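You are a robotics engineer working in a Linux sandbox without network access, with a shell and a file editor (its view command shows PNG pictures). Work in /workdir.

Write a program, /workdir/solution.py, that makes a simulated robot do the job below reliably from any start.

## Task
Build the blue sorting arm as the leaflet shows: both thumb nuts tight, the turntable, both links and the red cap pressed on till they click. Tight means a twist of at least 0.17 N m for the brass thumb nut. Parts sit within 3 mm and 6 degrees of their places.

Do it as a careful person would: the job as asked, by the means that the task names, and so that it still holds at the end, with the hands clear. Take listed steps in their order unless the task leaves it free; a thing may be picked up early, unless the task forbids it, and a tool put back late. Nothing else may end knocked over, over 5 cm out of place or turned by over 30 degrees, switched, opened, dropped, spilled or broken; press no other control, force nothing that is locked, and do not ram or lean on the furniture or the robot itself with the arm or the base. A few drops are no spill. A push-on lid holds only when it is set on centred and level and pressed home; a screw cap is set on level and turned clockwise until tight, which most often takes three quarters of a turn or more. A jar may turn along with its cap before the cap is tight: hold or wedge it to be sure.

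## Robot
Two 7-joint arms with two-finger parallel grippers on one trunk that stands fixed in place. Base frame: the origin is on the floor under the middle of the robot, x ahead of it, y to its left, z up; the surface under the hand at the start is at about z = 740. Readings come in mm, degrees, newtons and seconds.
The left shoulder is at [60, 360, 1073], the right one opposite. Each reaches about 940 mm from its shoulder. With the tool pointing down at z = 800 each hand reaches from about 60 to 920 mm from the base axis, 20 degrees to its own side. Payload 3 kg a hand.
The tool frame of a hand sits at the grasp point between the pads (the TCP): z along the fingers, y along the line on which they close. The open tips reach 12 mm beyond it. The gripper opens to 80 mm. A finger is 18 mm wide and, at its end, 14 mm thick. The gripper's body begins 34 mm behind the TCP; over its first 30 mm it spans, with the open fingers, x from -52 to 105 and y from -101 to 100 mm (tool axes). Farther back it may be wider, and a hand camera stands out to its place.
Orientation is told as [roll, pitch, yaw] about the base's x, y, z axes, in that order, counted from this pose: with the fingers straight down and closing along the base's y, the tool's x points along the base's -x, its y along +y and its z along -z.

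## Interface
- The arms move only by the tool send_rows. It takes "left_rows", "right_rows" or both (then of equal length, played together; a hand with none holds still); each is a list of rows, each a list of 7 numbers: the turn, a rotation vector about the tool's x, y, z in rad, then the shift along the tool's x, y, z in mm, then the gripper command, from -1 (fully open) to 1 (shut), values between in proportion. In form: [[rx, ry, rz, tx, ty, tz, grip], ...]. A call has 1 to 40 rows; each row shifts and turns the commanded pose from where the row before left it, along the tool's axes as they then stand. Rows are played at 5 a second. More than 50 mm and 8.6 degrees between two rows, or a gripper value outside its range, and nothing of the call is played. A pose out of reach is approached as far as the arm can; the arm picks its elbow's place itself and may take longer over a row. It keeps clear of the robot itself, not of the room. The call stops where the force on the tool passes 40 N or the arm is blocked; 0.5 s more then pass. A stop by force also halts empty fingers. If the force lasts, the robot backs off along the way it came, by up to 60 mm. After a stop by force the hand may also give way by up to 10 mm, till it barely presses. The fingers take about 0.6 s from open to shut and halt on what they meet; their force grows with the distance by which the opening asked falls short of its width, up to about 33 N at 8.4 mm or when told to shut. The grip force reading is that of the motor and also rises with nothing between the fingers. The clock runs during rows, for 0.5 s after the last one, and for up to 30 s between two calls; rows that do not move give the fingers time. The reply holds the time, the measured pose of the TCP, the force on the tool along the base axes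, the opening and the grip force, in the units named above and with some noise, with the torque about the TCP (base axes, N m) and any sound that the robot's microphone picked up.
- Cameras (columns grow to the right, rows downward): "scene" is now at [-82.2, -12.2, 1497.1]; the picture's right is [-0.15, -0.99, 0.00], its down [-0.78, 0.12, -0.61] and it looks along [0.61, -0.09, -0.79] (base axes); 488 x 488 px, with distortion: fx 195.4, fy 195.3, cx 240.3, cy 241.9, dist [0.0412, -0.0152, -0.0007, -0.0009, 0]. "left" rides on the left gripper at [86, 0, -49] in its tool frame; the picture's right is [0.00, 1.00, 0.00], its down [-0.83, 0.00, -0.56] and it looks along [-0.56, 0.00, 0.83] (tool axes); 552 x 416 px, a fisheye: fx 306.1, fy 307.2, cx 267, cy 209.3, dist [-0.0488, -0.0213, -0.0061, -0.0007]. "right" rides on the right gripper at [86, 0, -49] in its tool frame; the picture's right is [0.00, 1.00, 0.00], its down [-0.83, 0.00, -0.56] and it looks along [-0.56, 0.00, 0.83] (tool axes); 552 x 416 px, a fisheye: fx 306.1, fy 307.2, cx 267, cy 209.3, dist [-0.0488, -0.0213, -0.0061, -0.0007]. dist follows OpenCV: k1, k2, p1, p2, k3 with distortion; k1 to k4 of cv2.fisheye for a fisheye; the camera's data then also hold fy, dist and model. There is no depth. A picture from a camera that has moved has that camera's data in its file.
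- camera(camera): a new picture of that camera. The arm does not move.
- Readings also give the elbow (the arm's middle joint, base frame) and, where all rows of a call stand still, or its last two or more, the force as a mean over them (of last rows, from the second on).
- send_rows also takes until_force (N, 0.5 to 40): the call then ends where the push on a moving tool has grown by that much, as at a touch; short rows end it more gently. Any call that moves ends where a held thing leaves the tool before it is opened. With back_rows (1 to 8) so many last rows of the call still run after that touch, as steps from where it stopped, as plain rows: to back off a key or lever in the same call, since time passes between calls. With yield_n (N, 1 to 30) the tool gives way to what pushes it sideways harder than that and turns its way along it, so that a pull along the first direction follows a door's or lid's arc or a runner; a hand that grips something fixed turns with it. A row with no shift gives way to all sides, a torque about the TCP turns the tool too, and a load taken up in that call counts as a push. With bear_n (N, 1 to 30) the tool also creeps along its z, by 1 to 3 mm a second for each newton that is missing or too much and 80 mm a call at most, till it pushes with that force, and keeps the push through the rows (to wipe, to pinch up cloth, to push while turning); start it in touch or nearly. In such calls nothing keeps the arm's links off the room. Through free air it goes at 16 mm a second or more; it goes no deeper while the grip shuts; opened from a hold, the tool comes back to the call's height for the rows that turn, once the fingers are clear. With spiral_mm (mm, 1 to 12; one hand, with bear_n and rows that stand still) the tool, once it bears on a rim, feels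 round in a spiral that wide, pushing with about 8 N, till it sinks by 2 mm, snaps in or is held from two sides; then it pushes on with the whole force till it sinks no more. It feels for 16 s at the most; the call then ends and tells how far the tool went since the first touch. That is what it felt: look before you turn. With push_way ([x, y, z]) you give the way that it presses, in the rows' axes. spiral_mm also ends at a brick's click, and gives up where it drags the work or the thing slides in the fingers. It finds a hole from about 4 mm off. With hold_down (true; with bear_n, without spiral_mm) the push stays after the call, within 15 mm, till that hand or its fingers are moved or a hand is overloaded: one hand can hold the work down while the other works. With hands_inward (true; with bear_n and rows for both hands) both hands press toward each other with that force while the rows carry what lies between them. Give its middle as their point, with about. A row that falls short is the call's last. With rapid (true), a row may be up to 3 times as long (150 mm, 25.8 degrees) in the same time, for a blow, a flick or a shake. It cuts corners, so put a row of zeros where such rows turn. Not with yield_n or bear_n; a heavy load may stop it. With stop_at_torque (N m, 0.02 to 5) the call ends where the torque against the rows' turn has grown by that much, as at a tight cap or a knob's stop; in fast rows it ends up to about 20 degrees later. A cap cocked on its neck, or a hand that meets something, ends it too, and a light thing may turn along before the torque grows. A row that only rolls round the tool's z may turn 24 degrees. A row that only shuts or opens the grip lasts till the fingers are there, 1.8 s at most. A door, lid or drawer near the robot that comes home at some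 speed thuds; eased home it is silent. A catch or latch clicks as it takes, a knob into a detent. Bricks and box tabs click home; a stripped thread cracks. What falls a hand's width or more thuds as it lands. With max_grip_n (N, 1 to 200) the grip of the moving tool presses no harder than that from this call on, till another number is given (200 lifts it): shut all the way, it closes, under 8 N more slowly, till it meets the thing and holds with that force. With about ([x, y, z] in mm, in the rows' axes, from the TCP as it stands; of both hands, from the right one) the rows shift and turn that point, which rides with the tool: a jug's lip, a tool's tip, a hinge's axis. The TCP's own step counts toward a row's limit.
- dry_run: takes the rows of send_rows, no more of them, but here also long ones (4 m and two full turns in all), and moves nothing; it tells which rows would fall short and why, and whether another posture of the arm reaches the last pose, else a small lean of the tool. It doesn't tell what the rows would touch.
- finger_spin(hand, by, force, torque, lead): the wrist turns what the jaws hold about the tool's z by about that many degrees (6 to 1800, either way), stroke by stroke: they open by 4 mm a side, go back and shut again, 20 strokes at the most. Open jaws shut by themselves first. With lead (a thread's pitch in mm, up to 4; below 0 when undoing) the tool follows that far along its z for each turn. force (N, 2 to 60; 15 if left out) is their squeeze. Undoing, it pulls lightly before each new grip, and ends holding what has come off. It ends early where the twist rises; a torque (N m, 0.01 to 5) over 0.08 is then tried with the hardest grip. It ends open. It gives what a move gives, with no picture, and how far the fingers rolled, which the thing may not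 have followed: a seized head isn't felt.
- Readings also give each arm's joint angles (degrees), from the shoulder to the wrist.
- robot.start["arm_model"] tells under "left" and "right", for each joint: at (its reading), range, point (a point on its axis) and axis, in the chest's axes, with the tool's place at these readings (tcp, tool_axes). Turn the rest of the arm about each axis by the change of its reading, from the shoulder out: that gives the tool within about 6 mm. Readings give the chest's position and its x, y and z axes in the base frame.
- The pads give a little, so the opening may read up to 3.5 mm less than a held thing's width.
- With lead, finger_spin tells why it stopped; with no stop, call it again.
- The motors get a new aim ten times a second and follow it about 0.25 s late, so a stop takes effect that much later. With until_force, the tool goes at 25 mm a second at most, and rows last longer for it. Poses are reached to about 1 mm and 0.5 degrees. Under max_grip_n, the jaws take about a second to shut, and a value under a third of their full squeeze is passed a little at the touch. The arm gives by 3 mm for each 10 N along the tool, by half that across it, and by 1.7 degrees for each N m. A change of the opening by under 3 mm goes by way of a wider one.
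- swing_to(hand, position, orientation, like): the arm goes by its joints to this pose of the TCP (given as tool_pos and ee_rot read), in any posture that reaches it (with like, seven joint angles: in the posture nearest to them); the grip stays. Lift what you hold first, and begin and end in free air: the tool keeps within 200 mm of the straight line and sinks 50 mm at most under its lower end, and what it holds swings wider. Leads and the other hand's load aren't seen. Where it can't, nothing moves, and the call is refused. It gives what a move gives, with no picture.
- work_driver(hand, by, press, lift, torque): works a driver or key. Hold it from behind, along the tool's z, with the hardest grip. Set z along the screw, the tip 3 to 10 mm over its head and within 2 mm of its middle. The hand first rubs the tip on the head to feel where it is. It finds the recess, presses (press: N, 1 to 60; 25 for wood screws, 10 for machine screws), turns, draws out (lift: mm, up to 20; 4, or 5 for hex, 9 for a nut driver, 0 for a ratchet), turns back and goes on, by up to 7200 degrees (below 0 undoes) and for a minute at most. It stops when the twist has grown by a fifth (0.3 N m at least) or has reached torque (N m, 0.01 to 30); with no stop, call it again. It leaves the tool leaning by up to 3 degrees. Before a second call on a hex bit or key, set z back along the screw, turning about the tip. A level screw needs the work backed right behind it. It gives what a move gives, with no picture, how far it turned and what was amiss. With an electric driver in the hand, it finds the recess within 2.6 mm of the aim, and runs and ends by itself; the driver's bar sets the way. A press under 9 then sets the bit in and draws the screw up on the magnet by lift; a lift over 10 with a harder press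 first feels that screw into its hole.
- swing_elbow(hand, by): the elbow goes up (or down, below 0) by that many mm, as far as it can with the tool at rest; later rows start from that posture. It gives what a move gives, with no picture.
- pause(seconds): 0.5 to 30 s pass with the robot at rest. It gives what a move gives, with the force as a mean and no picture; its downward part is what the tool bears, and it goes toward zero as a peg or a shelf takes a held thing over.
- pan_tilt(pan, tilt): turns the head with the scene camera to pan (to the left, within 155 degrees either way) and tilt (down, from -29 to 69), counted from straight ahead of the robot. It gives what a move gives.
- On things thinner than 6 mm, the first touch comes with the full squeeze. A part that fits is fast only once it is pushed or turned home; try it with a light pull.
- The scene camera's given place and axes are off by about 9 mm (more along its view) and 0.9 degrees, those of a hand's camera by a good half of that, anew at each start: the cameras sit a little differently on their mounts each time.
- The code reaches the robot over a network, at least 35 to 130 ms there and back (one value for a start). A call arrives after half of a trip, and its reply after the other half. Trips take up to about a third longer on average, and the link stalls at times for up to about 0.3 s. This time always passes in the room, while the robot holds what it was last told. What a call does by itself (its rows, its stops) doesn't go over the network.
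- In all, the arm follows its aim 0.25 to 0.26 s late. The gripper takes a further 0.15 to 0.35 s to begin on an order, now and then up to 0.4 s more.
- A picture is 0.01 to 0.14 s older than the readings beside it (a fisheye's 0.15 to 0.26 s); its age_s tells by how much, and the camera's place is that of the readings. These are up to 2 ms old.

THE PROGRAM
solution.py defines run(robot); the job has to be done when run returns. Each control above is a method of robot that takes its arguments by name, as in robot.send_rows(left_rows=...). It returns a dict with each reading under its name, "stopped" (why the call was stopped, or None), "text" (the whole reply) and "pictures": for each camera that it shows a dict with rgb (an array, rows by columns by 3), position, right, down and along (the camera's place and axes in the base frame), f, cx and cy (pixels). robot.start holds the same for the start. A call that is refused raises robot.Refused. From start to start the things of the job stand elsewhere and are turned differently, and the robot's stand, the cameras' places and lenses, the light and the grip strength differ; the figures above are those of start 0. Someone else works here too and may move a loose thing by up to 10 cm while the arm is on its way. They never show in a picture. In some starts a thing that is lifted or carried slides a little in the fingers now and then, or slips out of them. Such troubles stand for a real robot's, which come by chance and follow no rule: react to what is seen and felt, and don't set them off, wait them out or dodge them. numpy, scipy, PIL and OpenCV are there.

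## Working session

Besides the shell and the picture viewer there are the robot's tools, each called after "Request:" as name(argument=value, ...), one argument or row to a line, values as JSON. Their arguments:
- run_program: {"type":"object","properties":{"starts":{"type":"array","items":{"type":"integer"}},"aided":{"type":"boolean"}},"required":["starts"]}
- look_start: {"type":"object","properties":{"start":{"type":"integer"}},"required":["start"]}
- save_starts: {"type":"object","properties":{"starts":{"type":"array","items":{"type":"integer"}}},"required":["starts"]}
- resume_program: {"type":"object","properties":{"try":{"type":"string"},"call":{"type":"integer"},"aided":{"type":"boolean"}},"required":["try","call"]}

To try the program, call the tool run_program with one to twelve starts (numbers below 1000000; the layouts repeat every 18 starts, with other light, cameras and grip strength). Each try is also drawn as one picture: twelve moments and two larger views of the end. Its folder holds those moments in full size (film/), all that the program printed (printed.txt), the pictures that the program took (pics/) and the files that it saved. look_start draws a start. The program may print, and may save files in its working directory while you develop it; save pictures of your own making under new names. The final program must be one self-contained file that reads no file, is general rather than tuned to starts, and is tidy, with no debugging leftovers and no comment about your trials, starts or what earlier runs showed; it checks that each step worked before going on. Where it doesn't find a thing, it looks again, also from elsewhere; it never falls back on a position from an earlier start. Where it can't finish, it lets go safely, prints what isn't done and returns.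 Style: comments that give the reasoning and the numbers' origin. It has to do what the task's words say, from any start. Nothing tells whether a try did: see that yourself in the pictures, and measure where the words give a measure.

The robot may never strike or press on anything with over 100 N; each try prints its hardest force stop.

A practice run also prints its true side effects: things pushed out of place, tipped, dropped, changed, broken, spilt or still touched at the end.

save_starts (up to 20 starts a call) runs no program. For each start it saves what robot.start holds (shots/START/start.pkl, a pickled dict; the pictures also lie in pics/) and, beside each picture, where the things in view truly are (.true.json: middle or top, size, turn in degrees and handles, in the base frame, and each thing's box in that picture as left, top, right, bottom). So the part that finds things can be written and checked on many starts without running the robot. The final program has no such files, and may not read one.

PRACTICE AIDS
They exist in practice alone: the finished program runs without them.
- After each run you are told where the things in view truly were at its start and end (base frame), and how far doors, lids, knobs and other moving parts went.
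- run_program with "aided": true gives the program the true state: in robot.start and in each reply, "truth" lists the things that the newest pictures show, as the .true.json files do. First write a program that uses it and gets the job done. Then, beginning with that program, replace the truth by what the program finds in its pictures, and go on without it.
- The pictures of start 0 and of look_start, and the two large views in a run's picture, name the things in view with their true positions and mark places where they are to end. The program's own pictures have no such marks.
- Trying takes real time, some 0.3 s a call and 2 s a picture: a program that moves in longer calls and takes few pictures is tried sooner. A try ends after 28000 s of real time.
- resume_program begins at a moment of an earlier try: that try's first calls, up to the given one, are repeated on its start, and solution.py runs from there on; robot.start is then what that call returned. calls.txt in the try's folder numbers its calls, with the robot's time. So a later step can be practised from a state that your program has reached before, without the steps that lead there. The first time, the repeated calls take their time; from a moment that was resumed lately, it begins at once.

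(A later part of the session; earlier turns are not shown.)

Request:
run_program(
  starts=[54,55,56,57,58,59,61,26,64,29,67,68],
  aided=true,
)

```text
start 54: the program ran to its end; ended at 793 s after 443 calls; force stops 0; side effects: none; picture: runs/036_start54/film.png
truly, at the start (base frame, mm): large servo middle [349.0, -84.0, 764.0], turned -28.0 degrees; white clamp plate middle [415.0, 140.0, 759.0], turned -90.0 degrees; blue side plate middle [630.0, 205.0, 778.0], turned -90.0 degrees; small servo middle [550.0, 198.0, 763.0], turned -180.0 degrees; blue side plate middle [630.0, 150.0, 778.0], turned -90.0 degrees; small servo middle [550.0, 117.0, 763.0], turned 0.0 degrees; blue bridge middle [400.0, -414.0, 757.0], turned 109.0 degrees; round electromagnet middle [609.0, -260.0, 780.0], turned -106.0 degrees; wooden magnet head middle [504.0, -244.0, 764.0], turned -39.0 degrees; blue forearm middle [521.0, -361.0, 761.0], turned 87.0 degrees; brass thumb nut middle [548.0, 287.0, 747.0], turned 15.0 degrees; brass thumb nut middle [410.0, -122.0, 756.0], turned 180.0 degrees; blue turntable middle [390.0, -296.0, 759.0], turned -8.0 degrees; blue forked link middle [645.0, 90.0, 791.0], turned 180.0 degrees; blue forked link middle [645.0, 40.0, 791.0], turned 0.0 degrees; red end cap middle [664.0, -156.0, 756.0], turned 36.0 degrees
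truly, at the end (base frame, mm): large servo middle [580.0, -95.0, 781.0], turned -90.0 degrees; white clamp plate middle [449.0, 92.0, 757.0], turned -89.0 degrees; blue side plate middle [630.0, 205.0, 778.0], turned -90.0 degrees; small servo middle [550.0, 198.0, 763.0], turned 180.0 degrees; blue side plate middle [630.0, 150.0, 778.0], turned -90.0 degrees; small servo middle [550.0, 117.0, 763.0], turned 0.0 degrees; blue bridge middle [400.0, -414.0, 757.0], turned 109.0 degrees; round electromagnet middle [609.0, -260.0, 780.0], turned -106.0 degrees; wooden magnet head middle [504.0, -244.0, 764.0], turned -39.0 degrees; blue forearm middle [521.0, -361.0, 761.0], turned 87.0 degrees; brass thumb nut middle [548.0, 287.0, 747.0], turned 15.0 degrees; brass thumb nut middle [410.0, -122.0, 756.0], turned 180.0 degrees; blue turntable middle [390.0, -296.0, 759.0], turned -8.0 degrees; blue forked link middle [645.0, 90.0, 791.0], turned 180.0 degrees; blue forked link middle [645.0, 40.0, 791.0], turned 0.0 degrees; red end cap middle [664.0, -156.0, 756.0], turned 36.0 degrees
clamp plate: it slipped out of the fingers
clamp plate: the fingers did not close on its 5 mm
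clamp plate: it has moved since it was measured
clamp plate: it is not to be seen
clamp plate: it is not to be seen
clamp plate: the fingers did not close on its 5 mm
clamp plate: the fingers did not close on its 5 mm
clamp plate: it is not to be seen
clamp plate: the clamp plate is not where it was
clamp plate: it is not to be seen
clamp plate: it has moved since it was measured
clamp plate: the fingers did not close on its 5 mm
Not done: clamp plate, left thumb nut, right thumb nut, turntable, right side plate, left side plate, right small servo, left small servo, bridge, right link, left link, electromagnet, wooden head, forearm, red cap

start 55: the program ran to its end; ended at 1827 s after 942 calls; force stops 0; side effects: none; picture: runs/036_start55/film.png
truly, at the start (base frame, mm): large servo middle [436.0, -96.0, 773.0], turned -95.0 degrees; white clamp plate middle [465.0, 140.0, 759.0], turned -90.0 degrees; blue side plate middle [680.0, 205.0, 778.0], turned -90.0 degrees; small servo middle [600.0, 198.0, 763.0], turned 180.0 degrees; blue side plate middle [680.0, 150.0, 778.0], turned -90.0 degrees; small servo middle [600.0, 117.0, 763.0], turned 0.0 degrees; blue bridge middle [431.0, -347.0, 757.0], turned -101.0 degrees; round electromagnet middle [399.0, -251.0, 772.0], turned 156.0 degrees; wooden magnet head middle [535.0, -386.0, 764.0], turned 70.0 degrees; blue forearm middle [651.0, -330.0, 786.0], turned -90.0 degrees; brass thumb nut middle [583.0, 30.0, 756.0], turned 5.0 degrees; brass thumb nut middle [469.0, 16.0, 756.0], turned 94.0 degrees; blue turntable middle [470.0, -240.0, 759.0], turned -90.0 degrees; blue forked link middle [695.0, 90.0, 791.0], turned 180.0 degrees; blue forked link middle [695.0, 40.0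, 791.0], turned 0.0 degrees; red end cap middle [542.0, 21.0, 756.0], turned -162.0 degrees
truly, at the end (base frame, mm): large servo middle [628.0, -95.0, 781.0], turned -89.0 degrees; white clamp plate middle [618.0, -94.0, 796.0], turned -90.0 degrees; blue side plate middle [617.0, -63.0, 834.0], turned -89.0 degrees; small servo middle [617.0, -60.0, 837.0], turned -179.0 degrees; blue side plate middle [619.0, -127.0, 834.0], turned -89.0 degrees; small servo middle [619.0, -130.0, 837.0], turned 1.0 degrees; blue bridge middle [618.0, -95.0, 861.0], turned -89.0 degrees; round electromagnet middle [509.0, -95.0, 840.0], turned 169.0 degrees; wooden magnet head middle [509.0, -94.0, 843.0], turned 90.0 degrees; blue forearm middle [559.0, -94.0, 887.0], turned -89.0 degrees; brass thumb nut middle [618.0, -39.0, 805.0], turned -91.0 degrees; brass thumb nut middle [619.0, -151.0, 805.0], turned 10.0 degrees; blue turntable middle [618.0, -95.0, 809.0], turned -89.0 degrees; blue forked link middle [617.0, -42.0, 877.0], turned -179.0 degrees; blue forked link middle [619.0, -147.0, 877.0], turned 1.0 degrees; red end cap middle [509.0, -95.0, 871.0], turned -86.0 degrees
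right thumb nut: it slipped out of the fingers
turntable: the turntable is not where it was
right side plate: it slipped out of the fingers
left side plate: it slipped out of the fingers
right link: it slipped out of the fingers
right link: the right hand has no clear way there
electromagnet: it has slid in the fingers
The sorting arm is built.

start 56: the program ran to its end; ended at 1644 s after 646 calls; force stops 0; side effects: none; picture: runs/036_start56/film.png
truly, at the start (base frame, mm): large servo middle [522.0, -126.0, 773.0], turned 90.0 degrees; white clamp plate middle [465.0, 240.0, 759.0], turned -90.0 degrees; blue side plate middle [680.0, 305.0, 778.0], turned -90.0 degrees; small servo middle [600.0, 298.0, 763.0], turned -180.0 degrees; blue side plate middle [680.0, 250.0, 778.0], turned -90.0 degrees; small servo middle [600.0, 217.0, 763.0], turned 0.0 degrees; blue bridge middle [510.0, -329.0, 757.0], turned 90.0 degrees; round electromagnet middle [391.0, -273.0, 772.0], turned -121.0 degrees; wooden magnet head middle [431.0, -349.0, 760.0], turned -144.0 degrees; blue forearm middle [651.0, -230.0, 786.0], turned -90.0 degrees; brass thumb nut middle [539.0, 195.0, 756.0], turned -167.0 degrees; brass thumb nut middle [421.0, 45.0, 756.0], turned -177.0 degrees; blue turntable middle [446.0, -31.0, 759.0], turned -94.0 degrees; blue forked link middle [695.0, 190.0, 791.0], turned -180.0 degrees; blue forked link middle [695.0, 140.0, 791.0], turned 0.0 degrees; red end cap middle [442.0, -187.0, 756.0], turned -16.0 degrees
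truly, at the end (base frame, mm): large servo middle [629.0, 5.0, 781.0], turned -90.0 degrees; white clamp plate middle [618.0, 4.0, 796.0], turned -90.0 degrees; blue side plate middle [680.0, 305.0, 778.0], turned -90.0 degrees; small servo middle [600.0, 298.0, 763.0], turned -180.0 degrees; blue side plate middle [673.0, 96.0, 757.0], turned -90.0 degrees; small servo middle [600.0, 217.0, 763.0], turned 0.0 degrees; blue bridge middle [510.0, -329.0, 757.0], turned 90.0 degrees; round electromagnet middle [391.0, -273.0, 772.0], turned -121.0 degrees; wooden magnet head middle [431.0, -350.0, 760.0], turned -145.0 degrees; blue forearm middle [651.0, -230.0, 786.0], turned -90.0 degrees; brass thumb nut middle [618.0, 61.0, 805.0], turned -151.0 degrees; brass thumb nut middle [618.0, -51.0, 805.0], turned 128.0 degrees; blue turntable middle [619.0, 5.0, 809.0], turned -89.0 degrees; blue forked link middle [695.0, 190.0, 791.0], turned -180.0 degrees; blue forked link middle [695.0, 140.0, 791.0], turned 0.0 degrees; red end cap middle [442.0, -187.0, 756.0], turned -16.0 degrees
left thumb nut: it slipped out of the fingers
right side plate: it slipped out of the fingers
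Not done: right side plate, left side plate, right small servo, left small servo, bridge, right link, left link, electromagnet, wooden head, forearm, red cap

start 57: the program ran to its end; ended at 1458 s after 733 calls; force stops 0; side effects: none; picture: runs/036_start57/film.png
truly, at the start (base frame, mm): large servo middle [559.0, -119.0, 773.0], turned 139.0 degrees; white clamp plate middle [415.0, 240.0, 759.0], turned -90.0 degrees; blue side plate middle [630.0, 305.0, 778.0], turned -90.0 degrees; small servo middle [550.0, 298.0, 763.0], turned -180.0 degrees; blue side plate middle [630.0, 250.0, 778.0], turned -90.0 degrees; small servo middle [550.0, 217.0, 763.0], turned 0.0 degrees; blue bridge middle [406.0, -244.0, 757.0], turned -179.0 degrees; round electromagnet middle [332.0, -293.0, 772.0], turned -52.0 degrees; wooden magnet head middle [333.0, 107.0, 753.0], turned -1.0 degrees; blue forearm middle [601.0, -230.0, 786.0], turned -90.0 degrees; brass thumb nut middle [410.0, 8.0, 756.0], turned 164.0 degrees; brass thumb nut middle [547.0, 157.0, 756.0], turned 172.0 degrees; blue turntable middle [419.0, -157.0, 759.0], turned 91.0 degrees; blue forked link middle [645.0, 190.0, 791.0], turned -180.0 degrees; blue forked link middle [645.0, 140.0, 791.0], turned 0.0 degrees; red end cap middle [339.0, -37.0, 747.0], turned -168.0 degrees
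truly, at the end (base frame, mm): large servo middle [579.0, 5.0, 781.0], turned -90.0 degrees; white clamp plate middle [568.0, 5.0, 796.0], turned -90.0 degrees; blue side plate middle [569.0, 37.0, 834.0], turned -89.0 degrees; small servo middle [569.0, 40.0, 837.0], turned -180.0 degrees; blue side plate middle [570.0, -27.0, 834.0], turned -89.0 degrees; small servo middle [570.0, -30.0, 837.0], turned 1.0 degrees; blue bridge middle [570.0, 5.0, 861.0], turned -89.0 degrees; round electromagnet middle [459.0, 4.0, 840.0], turned -23.0 degrees; wooden magnet head middle [458.0, 4.0, 843.0], turned 0.0 degrees; blue forearm middle [510.0, 4.0, 887.0], turned -90.0 degrees; brass thumb nut middle [569.0, -51.0, 805.0], turned 151.0 degrees; brass thumb nut middle [568.0, 61.0, 805.0], turned 86.0 degrees; blue turntable middle [569.0, 5.0, 809.0], turned 91.0 degrees; blue forked link middle [569.0, 58.0, 877.0], turned -180.0 degrees; blue forked link middle [570.0, -47.0, 877.0], turned 1.0 degrees; red end cap middle [459.0, 4.0, 871.0], turned 20.0 degrees
right thumb nut: it slipped out of the fingers
left side plate: it slipped out of the fingers
The sorting arm is built.

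start 58: the program ran to its end; ended at 2455 s after 1339 calls; force stops 0; side effects: none; picture: runs/036_start58/film.png
truly, at the start (base frame, mm): large servo middle [541.0, 15.0, 773.0], turned -66.0 degrees; white clamp plate middle [515.0, 140.0, 759.0], turned -90.0 degrees; blue side plate middle [730.0, 205.0, 778.0], turned -90.0 degrees; small servo middle [650.0, 198.0, 763.0], turned -180.0 degrees; blue side plate middle [730.0, 150.0, 778.0], turned -90.0 degrees; small servo middle [650.0, 117.0, 763.0], turned 0.0 degrees; blue bridge middle [472.0, -440.0, 757.0], turned 80.0 degrees; round electromagnet middle [678.0, 35.0, 780.0], turned -64.0 degrees; wooden magnet head middle [660.0, -220.0, 764.0], turned -90.0 degrees; blue forearm middle [668.0, -441.0, 761.0], turned -162.0 degrees; brass thumb nut middle [456.0, 136.0, 747.0], turned -84.0 degrees; brass thumb nut middle [462.0, -70.0, 751.0], turned 46.0 degrees; blue turntable middle [534.0, -278.0, 759.0], turned 165.0 degrees; blue forked link middle [745.0, 90.0, 791.0], turned 180.0 degrees; blue forked link middle [745.0, 40.0, 791.0], turned 0.0 degrees; red end cap middle [611.0, 32.0, 756.0], turned 65.0 degrees
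truly, at the end (base frame, mm): large servo middle [679.0, -95.0, 781.0], turned -90.0 degrees; white clamp plate middle [668.0, -95.0, 796.0], turned -90.0 degrees; blue side plate middle [670.0, -63.0, 834.0], turned -91.0 degrees; small servo middle [667.0, -38.0, 826.0], turned 179.0 degrees; blue side plate middle [669.0, -127.0, 834.0], turned -91.0 degrees; small servo middle [669.0, -130.0, 837.0], turned 0.0 degrees; blue bridge middle [471.0, -443.0, 756.0], turned 82.0 degrees; round electromagnet middle [678.0, 35.0, 780.0], turned -64.0 degrees; wooden magnet head middle [660.0, -220.0, 764.0], turned -90.0 degrees; blue forearm middle [668.0, -442.0, 761.0], turned -162.0 degrees; brass thumb nut middle [669.0, -151.0, 805.0], turned 134.0 degrees; blue turntable middle [669.0, -95.0, 809.0], turned -91.0 degrees; blue forked link middle [745.0, 90.0, 791.0], turned 180.0 degrees; blue forked link middle [745.0, 40.0, 791.0], turned 0.0 degrees; red end cap middle [611.0, 32.0, 756.0], turned 65.0 degrees
large servo: it slipped out of the fingers
left thumb nut: the right hand has no clear way there
turntable: it slipped out of the fingers
left small servo: it slipped out of the fingers
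left small servo: it is not to be seen
left small servo: it is not to be seen
left small servo: it is not to be seen
left small servo: it is not to be seen
left small servo: it is not to be seen
left small servo: it is not to be seen
left small servo: it is not to be seen
left small servo: it is not to be seen
left small servo: it is not to be seen
left small servo: it is not to be seen
left small servo: it is not to be seen
Not done: left small servo, bridge, right link, left link, electromagnet, wooden head, forearm, red cap

start 59: the program ran to its end; ended at 2305 s after 1210 calls; force stops 0; side effects: none; picture: runs/036_start59/film.png
truly, at the start (base frame, mm): large servo middle [432.0, 178.0, 750.0], turned -4.0 degrees; white clamp plate middle [515.0, 290.0, 759.0], turned -90.0 degrees; blue side plate middle [730.0, 355.0, 778.0], turned -90.0 degrees; small servo middle [650.0, 348.0, 763.0], turned -180.0 degrees; blue side plate middle [730.0, 300.0, 778.0], turned -90.0 degrees; small servo middle [650.0, 268.0, 763.0], turned 0.0 degrees; blue bridge middle [472.0, -218.0, 757.0], turned 132.0 degrees; round electromagnet middle [607.0, -278.0, 780.0], turned -2.0 degrees; wooden magnet head middle [576.0, -198.0, 764.0], turned 134.0 degrees; blue forearm middle [701.0, -180.0, 786.0], turned -90.0 degrees; brass thumb nut middle [671.0, 183.0, 756.0], turned -160.0 degrees; brass thumb nut middle [733.0, 411.0, 747.0], turned 114.0 degrees; blue turntable middle [520.0, -90.0, 759.0], turned -90.0 degrees; blue forked link middle [745.0, 240.0, 791.0], turned -180.0 degrees; blue forked link middle [745.0, 190.0, 791.0], turned 0.0 degrees; red end cap middle [572.0, -249.0, 756.0], turned -68.0 degrees
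truly, at the end (base frame, mm): large servo middle [679.0, 55.0, 781.0], turned -90.0 degrees; white clamp plate middle [669.0, 54.0, 796.0], turned -90.0 degrees; blue side plate middle [669.0, 86.0, 834.0], turned -90.0 degrees; small servo middle [669.0, 89.0, 837.0], turned -180.0 degrees; blue side plate middle [669.0, 22.0, 834.0], turned -90.0 degrees; small servo middle [669.0, 19.0, 837.0], turned 0.0 degrees; blue bridge middle [669.0, 55.0, 861.0], turned 90.0 degrees; round electromagnet middle [607.0, -278.0, 780.0], turned -2.0 degrees; wooden magnet head middle [576.0, -198.0, 764.0], turned 134.0 degrees; blue forearm middle [701.0, -180.0, 786.0], turned -90.0 degrees; brass thumb nut middle [669.0, 111.0, 805.0], turned 73.0 degrees; brass thumb nut middle [668.0, -1.0, 805.0], turned 76.0 degrees; blue turntable middle [669.0, 55.0, 809.0], turned -90.0 degrees; blue forked link middle [745.0, 240.0, 791.0], turned -180.0 degrees; blue forked link middle [669.0, -22.0, 790.0], turned 0.0 degrees; red end cap middle [572.0, -249.0, 756.0], turned -68.0 degrees
turntable: it slipped out of the fingers
turntable: the right hand was stopped on its way (stopped in row 12 (right hand): the arm was blocked; the commanded pose is now the measured one)
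right link: it slipped out of the fingers
right link: it is not to be seen
right link: it is not to be seen
right link: it is not to be seen
right link: it is not to be seen
right link: it is not to be seen
right link: it is not to be seen
right link: it is not to be seen
right link: it is not to be seen
right link: it is not to be seen
right link: it is not to be seen
right link: it is not to be seen
Not done: right link, left link, electromagnet, wooden head, forearm, red cap

start 61: the program ran to its end; ended at 1815 s after 887 calls; force stops 0; side effects: none; picture: runs/036_start61/film.png
truly, at the start (base frame, mm): large servo middle [454.0, 436.0, 750.0], turned 32.0 degrees; white clamp plate middle [365.0, 290.0, 759.0], turned -90.0 degrees; blue side plate middle [580.0, 355.0, 778.0], turned -90.0 degrees; small servo middle [500.0, 348.0, 763.0], turned -180.0 degrees; blue side plate middle [580.0, 300.0, 778.0], turned -90.0 degrees; small servo middle [500.0, 267.0, 763.0], turned 0.0 degrees; blue bridge middle [394.0, -258.0, 757.0], turned -96.0 degrees; round electromagnet middle [646.0, -110.0, 780.0], turned 135.0 degrees; wooden magnet head middle [326.0, 165.0, 764.0], turned -76.0 degrees; blue forearm middle [551.0, -180.0, 786.0], turned -90.0 degrees; brass thumb nut middle [309.0, 315.0, 749.0], turned -6.0 degrees; brass thumb nut middle [307.0, 101.0, 752.0], turned -88.0 degrees; blue turntable middle [324.0, -164.0, 759.0], turned -174.0 degrees; blue forked link middle [595.0, 240.0, 791.0], turned -180.0 degrees; blue forked link middle [595.0, 190.0, 791.0], turned 0.0 degrees; red end cap middle [307.0, -246.0, 747.0], turned 61.0 degrees
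truly, at the end (base frame, mm): large servo middle [528.0, 56.0, 781.0], turned -89.0 degrees; white clamp plate middle [518.0, 56.0, 796.0], turned -89.0 degrees; blue side plate middle [517.0, 88.0, 834.0], turned -88.0 degrees; small servo middle [517.0, 91.0, 837.0], turned -179.0 degrees; blue side plate middle [519.0, 24.0, 834.0], turned -88.0 degrees; small servo middle [520.0, 21.0, 837.0], turned 2.0 degrees; blue bridge middle [518.0, 56.0, 861.0], turned -88.0 degrees; round electromagnet middle [408.0, 55.0, 840.0], turned -165.0 degrees; wooden magnet head middle [408.0, 55.0, 843.0], turned -89.0 degrees; blue forearm middle [460.0, 55.0, 887.0], turned -89.0 degrees; brass thumb nut middle [519.0, 0.0, 805.0], turned -93.0 degrees; brass thumb nut middle [518.0, 112.0, 805.0], turned -162.0 degrees; blue turntable middle [518.0, 56.0, 809.0], turned -88.0 degrees; blue forked link middle [517.0, 108.0, 877.0], turned -179.0 degrees; blue forked link middle [520.0, 4.0, 877.0], turned 2.0 degrees; red end cap middle [408.0, 55.0, 871.0], turned 51.0 degrees
right thumb nut: the right hand has no clear way there
left thumb nut: it slipped out of the fingers
left small servo: it slipped out of the fingers
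electromagnet: it slipped out of the fingers
The sorting arm is built.

start 26: the program ran to its end; ended at 1787 s after 1026 calls; force stops 0; side effects: head on the floor; picture: runs/036_start26/film.png
truly, at the start (base frame, mm): large servo middle [541.0, 148.0, 773.0], turned 48.0 degrees; white clamp plate middle [465.0, 190.0, 759.0], turned -90.0 degrees; blue side plate middle [680.0, 255.0, 778.0], turned -90.0 degrees; small servo middle [600.0, 248.0, 763.0], turned -180.0 degrees; blue side plate middle [680.0, 200.0, 778.0], turned -90.0 degrees; small servo middle [600.0, 167.0, 763.0], turned 0.0 degrees; blue bridge middle [472.0, -340.0, 757.0], turned 105.0 degrees; round electromagnet middle [443.0, -174.0, 780.0], turned -117.0 degrees; wooden magnet head middle [393.0, 6.0, 755.0], turned 49.0 degrees; blue forearm middle [651.0, -280.0, 786.0], turned -90.0 degrees; brass thumb nut middle [422.0, 255.0, 756.0], turned 179.0 degrees; brass thumb nut middle [728.0, -8.0, 756.0], turned -141.0 degrees; blue turntable middle [460.0, -233.0, 759.0], turned -6.0 degrees; blue forked link middle [695.0, 140.0, 791.0], turned -180.0 degrees; blue forked link middle [695.0, 90.0, 791.0], turned 0.0 degrees; red end cap middle [443.0, -13.0, 756.0], turned 140.0 degrees
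truly, at the end (base frame, mm): large servo middle [629.0, -45.0, 781.0], turned -90.0 degrees; white clamp plate middle [619.0, -45.0, 796.0], turned -90.0 degrees; blue side plate middle [619.0, -13.0, 834.0], turned -89.0 degrees; small servo middle [619.0, -10.0, 837.0], turned -179.0 degrees; blue side plate middle [619.0, -77.0, 834.0], turned -89.0 degrees; small servo middle [618.0, -80.0, 837.0], turned 1.0 degrees; blue bridge middle [619.0, -45.0, 861.0], turned 90.0 degrees; round electromagnet middle [509.0, -45.0, 840.0], turned -94.0 degrees; wooden magnet head middle [278.0, -15.0, 13.0], turned -138.0 degrees; blue forearm middle [651.0, -280.0, 786.0], turned -90.0 degrees; brass thumb nut middle [619.0, -101.0, 805.0], turned 104.0 degrees; brass thumb nut middle [619.0, 11.0, 805.0], turned 122.0 degrees; blue turntable middle [619.0, -45.0, 809.0], turned 91.0 degrees; blue forked link middle [618.0, 7.0, 877.0], turned -179.0 degrees; blue forked link middle [619.0, -97.0, 878.0], turned 1.0 degrees; red end cap middle [443.0, -13.0, 756.0], turned 140.0 degrees
right thumb nut: it slipped out of the fingers
right thumb nut: the right thumb nut is not where it was
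right small servo: it slipped out of the fingers
bridge: it slipped out of the fingers
wooden head: it slipped out of the fingers
wooden head: it is not to be seen
wooden head: it is not to be seen
wooden head: it is not to be seen
wooden head: it is not to be seen
wooden head: it is not to be seen
wooden head: it is not to be seen
wooden head: it is not to be seen
wooden head: it is not to be seen
wooden head: it is not to be seen
wooden head: it is not to be seen
wooden head: it is not to be seen
Not done: wooden head, forearm, red cap

start 64: the program ran to its end; ended at 1168 s after 544 calls; force stops 0; side effects: none; picture: runs/036_start64/film.png
truly, at the start (base frame, mm): large servo middle [667.0, -113.0, 773.0], turned 42.0 degrees; white clamp plate middle [515.0, 240.0, 759.0], turned -90.0 degrees; blue side plate middle [730.0, 305.0, 778.0], turned -90.0 degrees; small servo middle [650.0, 298.0, 763.0], turned 180.0 degrees; blue side plate middle [730.0, 250.0, 778.0], turned -90.0 degrees; small servo middle [650.0, 217.0, 763.0], turned 0.0 degrees; blue bridge middle [503.0, -260.0, 757.0], turned 28.0 degrees; round electromagnet middle [459.0, -339.0, 772.0], turned -81.0 degrees; wooden magnet head middle [452.0, -166.0, 759.0], turned -126.0 degrees; blue forearm middle [701.0, -230.0, 786.0], turned -90.0 degrees; brass thumb nut middle [461.0, 160.0, 749.0], turned 145.0 degrees; brass thumb nut middle [575.0, 412.0, 747.0], turned -28.0 degrees; blue turntable middle [520.0, -140.0, 759.0], turned -90.0 degrees; blue forked link middle [745.0, 190.0, 791.0], turned 180.0 degrees; blue forked link middle [745.0, 140.0, 791.0], turned 0.0 degrees; red end cap middle [823.0, -173.0, 747.0], turned 60.0 degrees
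truly, at the end (base frame, mm): large servo middle [680.0, 5.0, 781.0], turned -90.0 degrees; white clamp plate middle [670.0, 5.0, 796.0], turned -90.0 degrees; blue side plate middle [730.0, 305.0, 778.0], turned -90.0 degrees; small servo middle [650.0, 298.0, 763.0], turned -180.0 degrees; blue side plate middle [730.0, 250.0, 778.0], turned -90.0 degrees; small servo middle [650.0, 217.0, 763.0], turned 0.0 degrees; blue bridge middle [503.0, -260.0, 757.0], turned 28.0 degrees; round electromagnet middle [459.0, -339.0, 772.0], turned -81.0 degrees; wooden magnet head middle [452.0, -166.0, 759.0], turned -126.0 degrees; blue forearm middle [701.0, -230.0, 786.0], turned -90.0 degrees; brass thumb nut middle [724.0, 118.0, 756.0], turned 112.0 degrees; brass thumb nut middle [575.0, 412.0, 747.0], turned -28.0 degrees; blue turntable middle [520.0, -140.0, 759.0], turned -90.0 degrees; blue forked link middle [745.0, 190.0, 791.0], turned -180.0 degrees; blue forked link middle [745.0, 140.0, 791.0], turned 0.0 degrees
clamp plate: it slipped out of the fingers
left thumb nut: it slipped out of the fingers
left thumb nut: there is no grip on it
Not done: left thumb nut, right thumb nut, turntable, right side plate, left side plate, right small servo, left small servo, bridge, right link, left link, electromagnet, wooden head, forearm, red cap

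start 29: the program ran to its end; ended at 2650 s after 1387 calls; force stops 0; side effects: none; picture: runs/036_start29/film.png
truly, at the start (base frame, mm): large servo middle [533.0, 212.0, 769.0], turned -34.0 degrees; white clamp plate middle [465.0, 90.0, 759.0], turned -90.0 degrees; blue side plate middle [680.0, 155.0, 778.0], turned -90.0 degrees; small servo middle [600.0, 148.0, 763.0], turned -180.0 degrees; blue side plate middle [680.0, 100.0, 778.0], turned -90.0 degrees; small servo middle [600.0, 67.0, 763.0], turned 0.0 degrees; blue bridge middle [429.0, -351.0, 757.0], turned 144.0 degrees; round electromagnet middle [421.0, -107.0, 780.0], turned 5.0 degrees; wooden magnet head middle [535.0, -434.0, 764.0], turned -102.0 degrees; blue forearm middle [651.0, -380.0, 786.0], turned -90.0 degrees; brass thumb nut middle [559.0, 114.0, 756.0], turned -54.0 degrees; brass thumb nut middle [394.0, -41.0, 747.0], turned -105.0 degrees; blue turntable middle [430.0, -212.0, 759.0], turned 111.0 degrees; blue forked link middle [695.0, 40.0, 791.0], turned -180.0 degrees; blue forked link middle [695.0, -10.0, 791.0], turned 0.0 degrees; red end cap middle [671.0, -474.0, 756.0], turned -135.0 degrees
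truly, at the end (base frame, mm): large servo middle [630.0, -144.0, 781.0], turned -91.0 degrees; white clamp plate middle [619.0, -145.0, 796.0], turned -90.0 degrees; blue side plate middle [620.0, -112.0, 834.0], turned -91.0 degrees; small servo middle [620.0, -109.0, 837.0], turned 179.0 degrees; blue side plate middle [620.0, -176.0, 834.0], turned -91.0 degrees; small servo middle [620.0, -179.0, 837.0], turned -1.0 degrees; blue bridge middle [620.0, -143.0, 861.0], turned -91.0 degrees; round electromagnet middle [510.0, -145.0, 840.0], turned -41.0 degrees; wooden magnet head middle [509.0, -146.0, 843.0], turned -89.0 degrees; blue forearm middle [617.0, -223.0, 812.0], turned -3.0 degrees; brass thumb nut middle [620.0, -200.0, 805.0], turned -31.0 degrees; brass thumb nut middle [619.0, -88.0, 805.0], turned 136.0 degrees; blue turntable middle [620.0, -144.0, 809.0], turned 89.0 degrees; blue forked link middle [621.0, -91.0, 877.0], turned 179.0 degrees; blue forked link middle [620.0, -195.0, 878.0], turned -1.0 degrees; red end cap middle [671.0, -474.0, 756.0], turned -135.0 degrees
left small servo: it slipped out of the fingers
right link: it slipped out of the fingers
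forearm: it slipped out of the fingers
forearm: it is not to be seen
forearm: it is not to be seen
forearm: it is not to be seen
forearm: it is not to be seen
forearm: it is not to be seen
forearm: it is not to be seen
forearm: it is not to be seen
forearm: it is not to be seen
forearm: it is not to be seen
forearm: it is not to be seen
forearm: it is not to be seen
Not done: forearm, red cap

start 67: the program ran to its end; ended at 1613 s after 820 calls; force stops 0; side effects: none; picture: runs/036_start67/film.png
truly, at the start (base frame, mm): large servo middle [604.0, 264.0, 769.0], turned 19.0 degrees; white clamp plate middle [515.0, 140.0, 759.0], turned -90.0 degrees; blue side plate middle [730.0, 205.0, 778.0], turned -90.0 degrees; small servo middle [650.0, 198.0, 763.0], turned -180.0 degrees; blue side plate middle [730.0, 150.0, 778.0], turned -90.0 degrees; small servo middle [650.0, 118.0, 763.0], turned 0.0 degrees; blue bridge middle [545.0, -362.0, 757.0], turned 59.0 degrees; round electromagnet middle [491.0, -82.0, 780.0], turned 147.0 degrees; wooden magnet head middle [660.0, -220.0, 764.0], turned -90.0 degrees; blue forearm middle [701.0, -330.0, 786.0], turned -90.0 degrees; brass thumb nut middle [536.0, 261.0, 747.0], turned -62.0 degrees; brass thumb nut middle [570.0, 153.0, 756.0], turned -54.0 degrees; blue turntable middle [546.0, -231.0, 759.0], turned 107.0 degrees; blue forked link middle [745.0, 90.0, 791.0], turned -180.0 degrees; blue forked link middle [745.0, 40.0, 791.0], turned 0.0 degrees; red end cap middle [446.0, -256.0, 747.0], turned -97.0 degrees
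truly, at the end (base frame, mm): large servo middle [679.0, -94.0, 781.0], turned -90.0 degrees; white clamp plate middle [669.0, -94.0, 796.0], turned -89.0 degrees; blue side plate middle [669.0, -62.0, 834.0], turned -90.0 degrees; small servo middle [669.0, -59.0, 837.0], turned 180.0 degrees; blue side plate middle [670.0, -126.0, 834.0], turned -90.0 degrees; small servo middle [670.0, -129.0, 837.0], turned 0.0 degrees; blue bridge middle [669.0, -94.0, 861.0], turned 90.0 degrees; round electromagnet middle [559.0, -95.0, 840.0], turned 151.0 degrees; wooden magnet head middle [558.0, -96.0, 843.0], turned -90.0 degrees; blue forearm middle [610.0, -95.0, 887.0], turned -90.0 degrees; brass thumb nut middle [669.0, -150.0, 805.0], turned -110.0 degrees; brass thumb nut middle [669.0, -38.0, 805.0], turned -105.0 degrees; blue turntable middle [669.0, -94.0, 809.0], turned 90.0 degrees; blue forked link middle [669.0, -41.0, 877.0], turned 180.0 degrees; blue forked link middle [670.0, -146.0, 877.0], turned 0.0 degrees; red end cap middle [559.0, -95.0, 871.0], turned 81.0 degrees
large servo: it slipped out of the fingers
electromagnet: it slipped out of the fingers
The sorting arm is built.

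start 68: the program ran to its end; ended at 1422 s after 703 calls; force stops 0; side effects: none; picture: runs/036_start68/film.png
truly, at the start (base frame, mm): large servo middle [488.0, 227.0, 764.0], turned 174.0 degrees; white clamp plate middle [565.0, 190.0, 759.0], turned -90.0 degrees; blue side plate middle [780.0, 255.0, 778.0], turned -90.0 degrees; small servo middle [700.0, 248.0, 763.0], turned -180.0 degrees; blue side plate middle [780.0, 200.0, 778.0], turned -90.0 degrees; small servo middle [700.0, 168.0, 763.0], turned 0.0 degrees; blue bridge middle [624.0, -369.0, 757.0], turned 18.0 degrees; round electromagnet middle [599.0, 75.0, 780.0], turned -63.0 degrees; wooden magnet head middle [495.0, -350.0, 755.0], turned 33.0 degrees; blue forearm middle [768.0, -380.0, 761.0], turned -97.0 degrees; brass thumb nut middle [878.0, 201.0, 747.0], turned -125.0 degrees; brass thumb nut middle [496.0, 165.0, 747.0], turned 160.0 degrees; blue turntable middle [526.0, -146.0, 759.0], turned 125.0 degrees; blue forked link middle [795.0, 140.0, 791.0], turned -180.0 degrees; blue forked link middle [795.0, 90.0, 791.0], turned 0.0 degrees; red end cap middle [639.0, -264.0, 756.0], turned -93.0 degrees
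truly, at the end (base frame, mm): large servo middle [729.0, -45.0, 781.0], turned -91.0 degrees; white clamp plate middle [719.0, -45.0, 796.0], turned -90.0 degrees; blue side plate middle [720.0, -13.0, 834.0], turned -91.0 degrees; small servo middle [720.0, -10.0, 837.0], turned 179.0 degrees; blue side plate middle [719.0, -77.0, 834.0], turned -91.0 degrees; small servo middle [719.0, -80.0, 837.0], turned -1.0 degrees; blue bridge middle [720.0, -45.0, 861.0], turned 89.0 degrees; round electromagnet middle [609.0, -45.0, 840.0], turned -94.0 degrees; wooden magnet head middle [609.0, -45.0, 843.0], turned 89.0 degrees; blue forearm middle [660.0, -45.0, 887.0], turned -90.0 degrees; brass thumb nut middle [719.0, -101.0, 805.0], turned -157.0 degrees; brass thumb nut middle [719.0, 11.0, 805.0], turned 115.0 degrees; blue turntable middle [719.0, -45.0, 809.0], turned 89.0 degrees; blue forked link middle [720.0, 7.0, 877.0], turned 179.0 degrees; blue forked link middle [719.0, -97.0, 877.0], turned -1.0 degrees; red end cap middle [609.0, -45.0, 871.0], turned -137.0 degrees
large servo: it has moved since it was measured
left thumb nut: it slipped out of the fingers
The sorting arm is built.
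```

```bash
cd /workdir
grep -c DROP runs/036_*/log.txt; sed -n '/DROP clamp/,$p' runs/036_start54/log.txt | cut -c1-210 | sed 's/  */ /g' | head -70
```

```text
runs/036_start26/log.txt:4
runs/036_start29/log.txt:3
runs/036_start54/log.txt:1
runs/036_start55/log.txt:5
runs/036_start56/log.txt:2
runs/036_start57/log.txt:2
runs/036_start58/log.txt:3
runs/036_start59/log.txt:2
runs/036_start61/log.txt:3
runs/036_start64/log.txt:2
runs/036_start67/log.txt:2
runs/036_start68/log.txt:1
[ 176.7] DROP clamp plate row 1 of 14 at [456.5 76.6 813.8]
[ 181.7] PRINT clamp plate: it slipped out of the fingers
[ 181.7] == clamp plate #105
[ 181.7] find [('clamp plate', array([486.2, 32.6, 821.6]))]
[ 226.1] measure v26 clamp plate True 0.47 [341.1 83. 772. -8.5 -71.6 9. ] err [-110.2 -9. 15.7] tilt 72/17 yaw 9/1
[ 232.6] measure v28 clamp plate True 0.40 [333.9 74.7 771.3 -0.3 -74.5 0.2] err [-117.5 -17.3 15. ] tilt 75/17 yaw 0/1
[ 232.6] take left w 5.0 tcp [ 8. 25. 2.5] tilt 15 yaw -90 cost 12.8 STOPOVER [439.8 385. 739.4] steep 0
[ 263.6] PRINT clamp plate: the fingers did not close on its 5 mm
[ 263.6] == clamp plate #142
[ 269.3] measure v31 clamp plate True 0.39 [337.2 76. 765.6 -0. -66.4 -0.1] err [-114.1 -16. 9.6] tilt 66/17 yaw -0/1
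[ 269.3] take right w 5.0 tcp [ 8. 25. 2.5] tilt 24 yaw 90 cost 12.7 STOPOVER [439.8 385. 739.4] steep 0
[ 285.1] PRINT clamp plate: it has moved since it was measured
[ 285.1] == clamp plate #155
[ 289.9] measure v34 clamp plate False 0.45 None 
[ 289.9] PRINT clamp plate: it is not to be seen
[ 289.9] == clamp plate #161
[ 289.9] find [('clamp plate', array([334.9, 76. , 766.6]))]
[ 314.4] measure v39 clamp plate False 0.43 None 
[ 323.2] measure v41 clamp plate False 0.52 None 
[ 328.7] measure v43 clamp plate False 0.49 None 
[ 377.2] measure v49 clamp plate False 0.59 None 
[ 383.9] measure v51 clamp plate False 0.56 None 
[ 391.0] measure v53 clamp plate False 0.40 None 
[ 391.0] PRINT clamp plate: it is not to be seen
[ 391.0] == clamp plate #228
[ 391.0] find [('clamp plate', array([ 507.9, -152.1, 754.1]))]
[ 438.5] measure v58 clamp plate False 0.46 None 
[ 446.3] measure v60 clamp plate False 0.49 None 
[ 453.3] measure v62 clamp plate True 0.58 [ 361.9 -141.7 785.3 -15.3 -80.6 -164.4] err [ -84.7 -233.7 28.7] tilt 81/17 yaw -164/1
[ 461.0] measure v64 clamp plate True 0.61 [ 358.5 -141. 789.8 -32.8 -75.3 -146.2] err [ -88. -233. 33.3] tilt 78/17 yaw -146/1
[ 461.0] take right w 5.0 tcp [12.2 29.2 2.5] tilt 39 yaw 81 cost 14.0 STOPOVER [ 489.6 -615. 739.2] steep 0
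[ 483.1] PRINT clamp plate: the fingers did not close on its 5 mm
[ 483.1] == clamp plate #272
[ 490.8] measure v67 clamp plate True 0.54 [ 367.3 -144.4 763.1 -179.1 -85.5 179.3] err [ -84.2 -236.4 5.9] tilt 95/17 yaw 179/1
[ 490.8] take right w 5.0 tcp [ 8. 25. 2.5] tilt 5 yaw 90 cost 13.9 STOPOVER [ 489.6 -615. 739.2] steep 0
[ 512.1] PRINT clamp plate: the fingers did not close on its 5 mm
[ 512.1] == clamp plate #289
[ 520.6] measure v70 clamp plate False 0.45 None 
[ 520.6] PRINT clamp plate: it is not to be seen
[ 520.6] == clamp plate #295
[ 520.6] find [('clamp plate', array([ 364.8, -144.4, 762.9]))]
[ 558.1] measure v75 clamp plate True 0.46 [ 378.4 -138.7 771. -1.8 -71.8 1.9] err [ -72.9 -230.7 14.8] tilt 72/17 yaw 2/1
[ 565.0] measure v77 clamp plate True 0.52 [ 388.6 -176.1 775.8 -0.6 -67.5 0.8] err [ -62.7 -268.1 19.7] tilt 67/17 yaw 1/1
[ 565.0] take right w 5.0 tcp [ 8. 25. 2.5] tilt 23 yaw 90 cost 12.8 STOPOVER [ 629.6 -555. 739.4] steep 0
[ 573.2] shown clamp plate 0.09 1097
[ 573.2] PRINT clamp plate: the clamp plate is not where it was
[ 573.2] == clamp plate #321
[ 573.2] find [('clamp plate', array([ 386.3, -176.1, 776.7]))]
[ 607.1] measure v83 clamp plate False 0.44 None 
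[ 614.0] measure v85 clamp plate False 0.43 None 
[ 622.6] measure v87 clamp plate True 0.43 [ 337.7 -356.9 761.2 175.4 -49.1 6.2] err [-109.4 -448.9 2.6] tilt 131/17 yaw 6/1
[ 629.9] measure v89 clamp plate False 0.33 None 
[ 629.9] PRINT clamp plate: it is not to be seen
[ 629.9] == clamp plate #354
[ 629.9] find [('clamp plate', array([ 339.6, -356.9, 759.6]))]
[ 661.2] measure v94 clamp plate False 0.30 None 
[ 669.4] measure v96 clamp plate False 0.50 None 
[ 679.0] measure v98 clamp plate False 0.42 None 
[ 686.8] swing right True [-35. -31. 0. 148. 0. 63. -35.] 
[ 730.3] measure v104 clamp plate False 0.49 None 
[ 736.1] measure v106 clamp plate True 0.53 [ 327. -377.3 768.4 -8.2 -86.3 8.1] err [-124.5 -469.3 11.5] tilt 86/17 yaw 8/1
[ 742.6] measure v108 clamp plate True 0.69 [ 320.7 -349.7 775.5 95.2 -76.5 85. ] err [-125.8 -441.7 18.4] tilt 91/17 yaw 85/1
[ 742.6] take right w 5.0 tcp [11. 36.1 2.5] tilt 62 yaw -92 cost 15.5 STOPOVER [ 489.6 -615. 739.2] steep 0
[ 756.7] PRINT clamp plate: it has moved since it was measured
[ 756.7] == clamp plate #425
[ 764.7] measure v111 clamp plate True 0.66 [ 319.5 -335.2 763.3 -83.8 -82.7 -96.2] err [-127. -427.2 6.3] tilt 89/17 yaw -96/1
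[ 764.7] take right w 5.0 tcp [13.8 35. 2.5] tilt 53 yaw 89 cost 15.0 STOPOVER [ 489.6 -615. 739.2] steep 0
[ 787.9] PRINT clamp plate: the fingers did not close on its 5 mm
[ 792.6] PRINT Not done: clamp plate, left thumb nut, right thumb nut, turntable, right side plate, left side plate, right small servo, left small servo, bridge, right link, left link, electromagnet, wooden hea
[ 792.6] end, cpu 401 pictures 113
```

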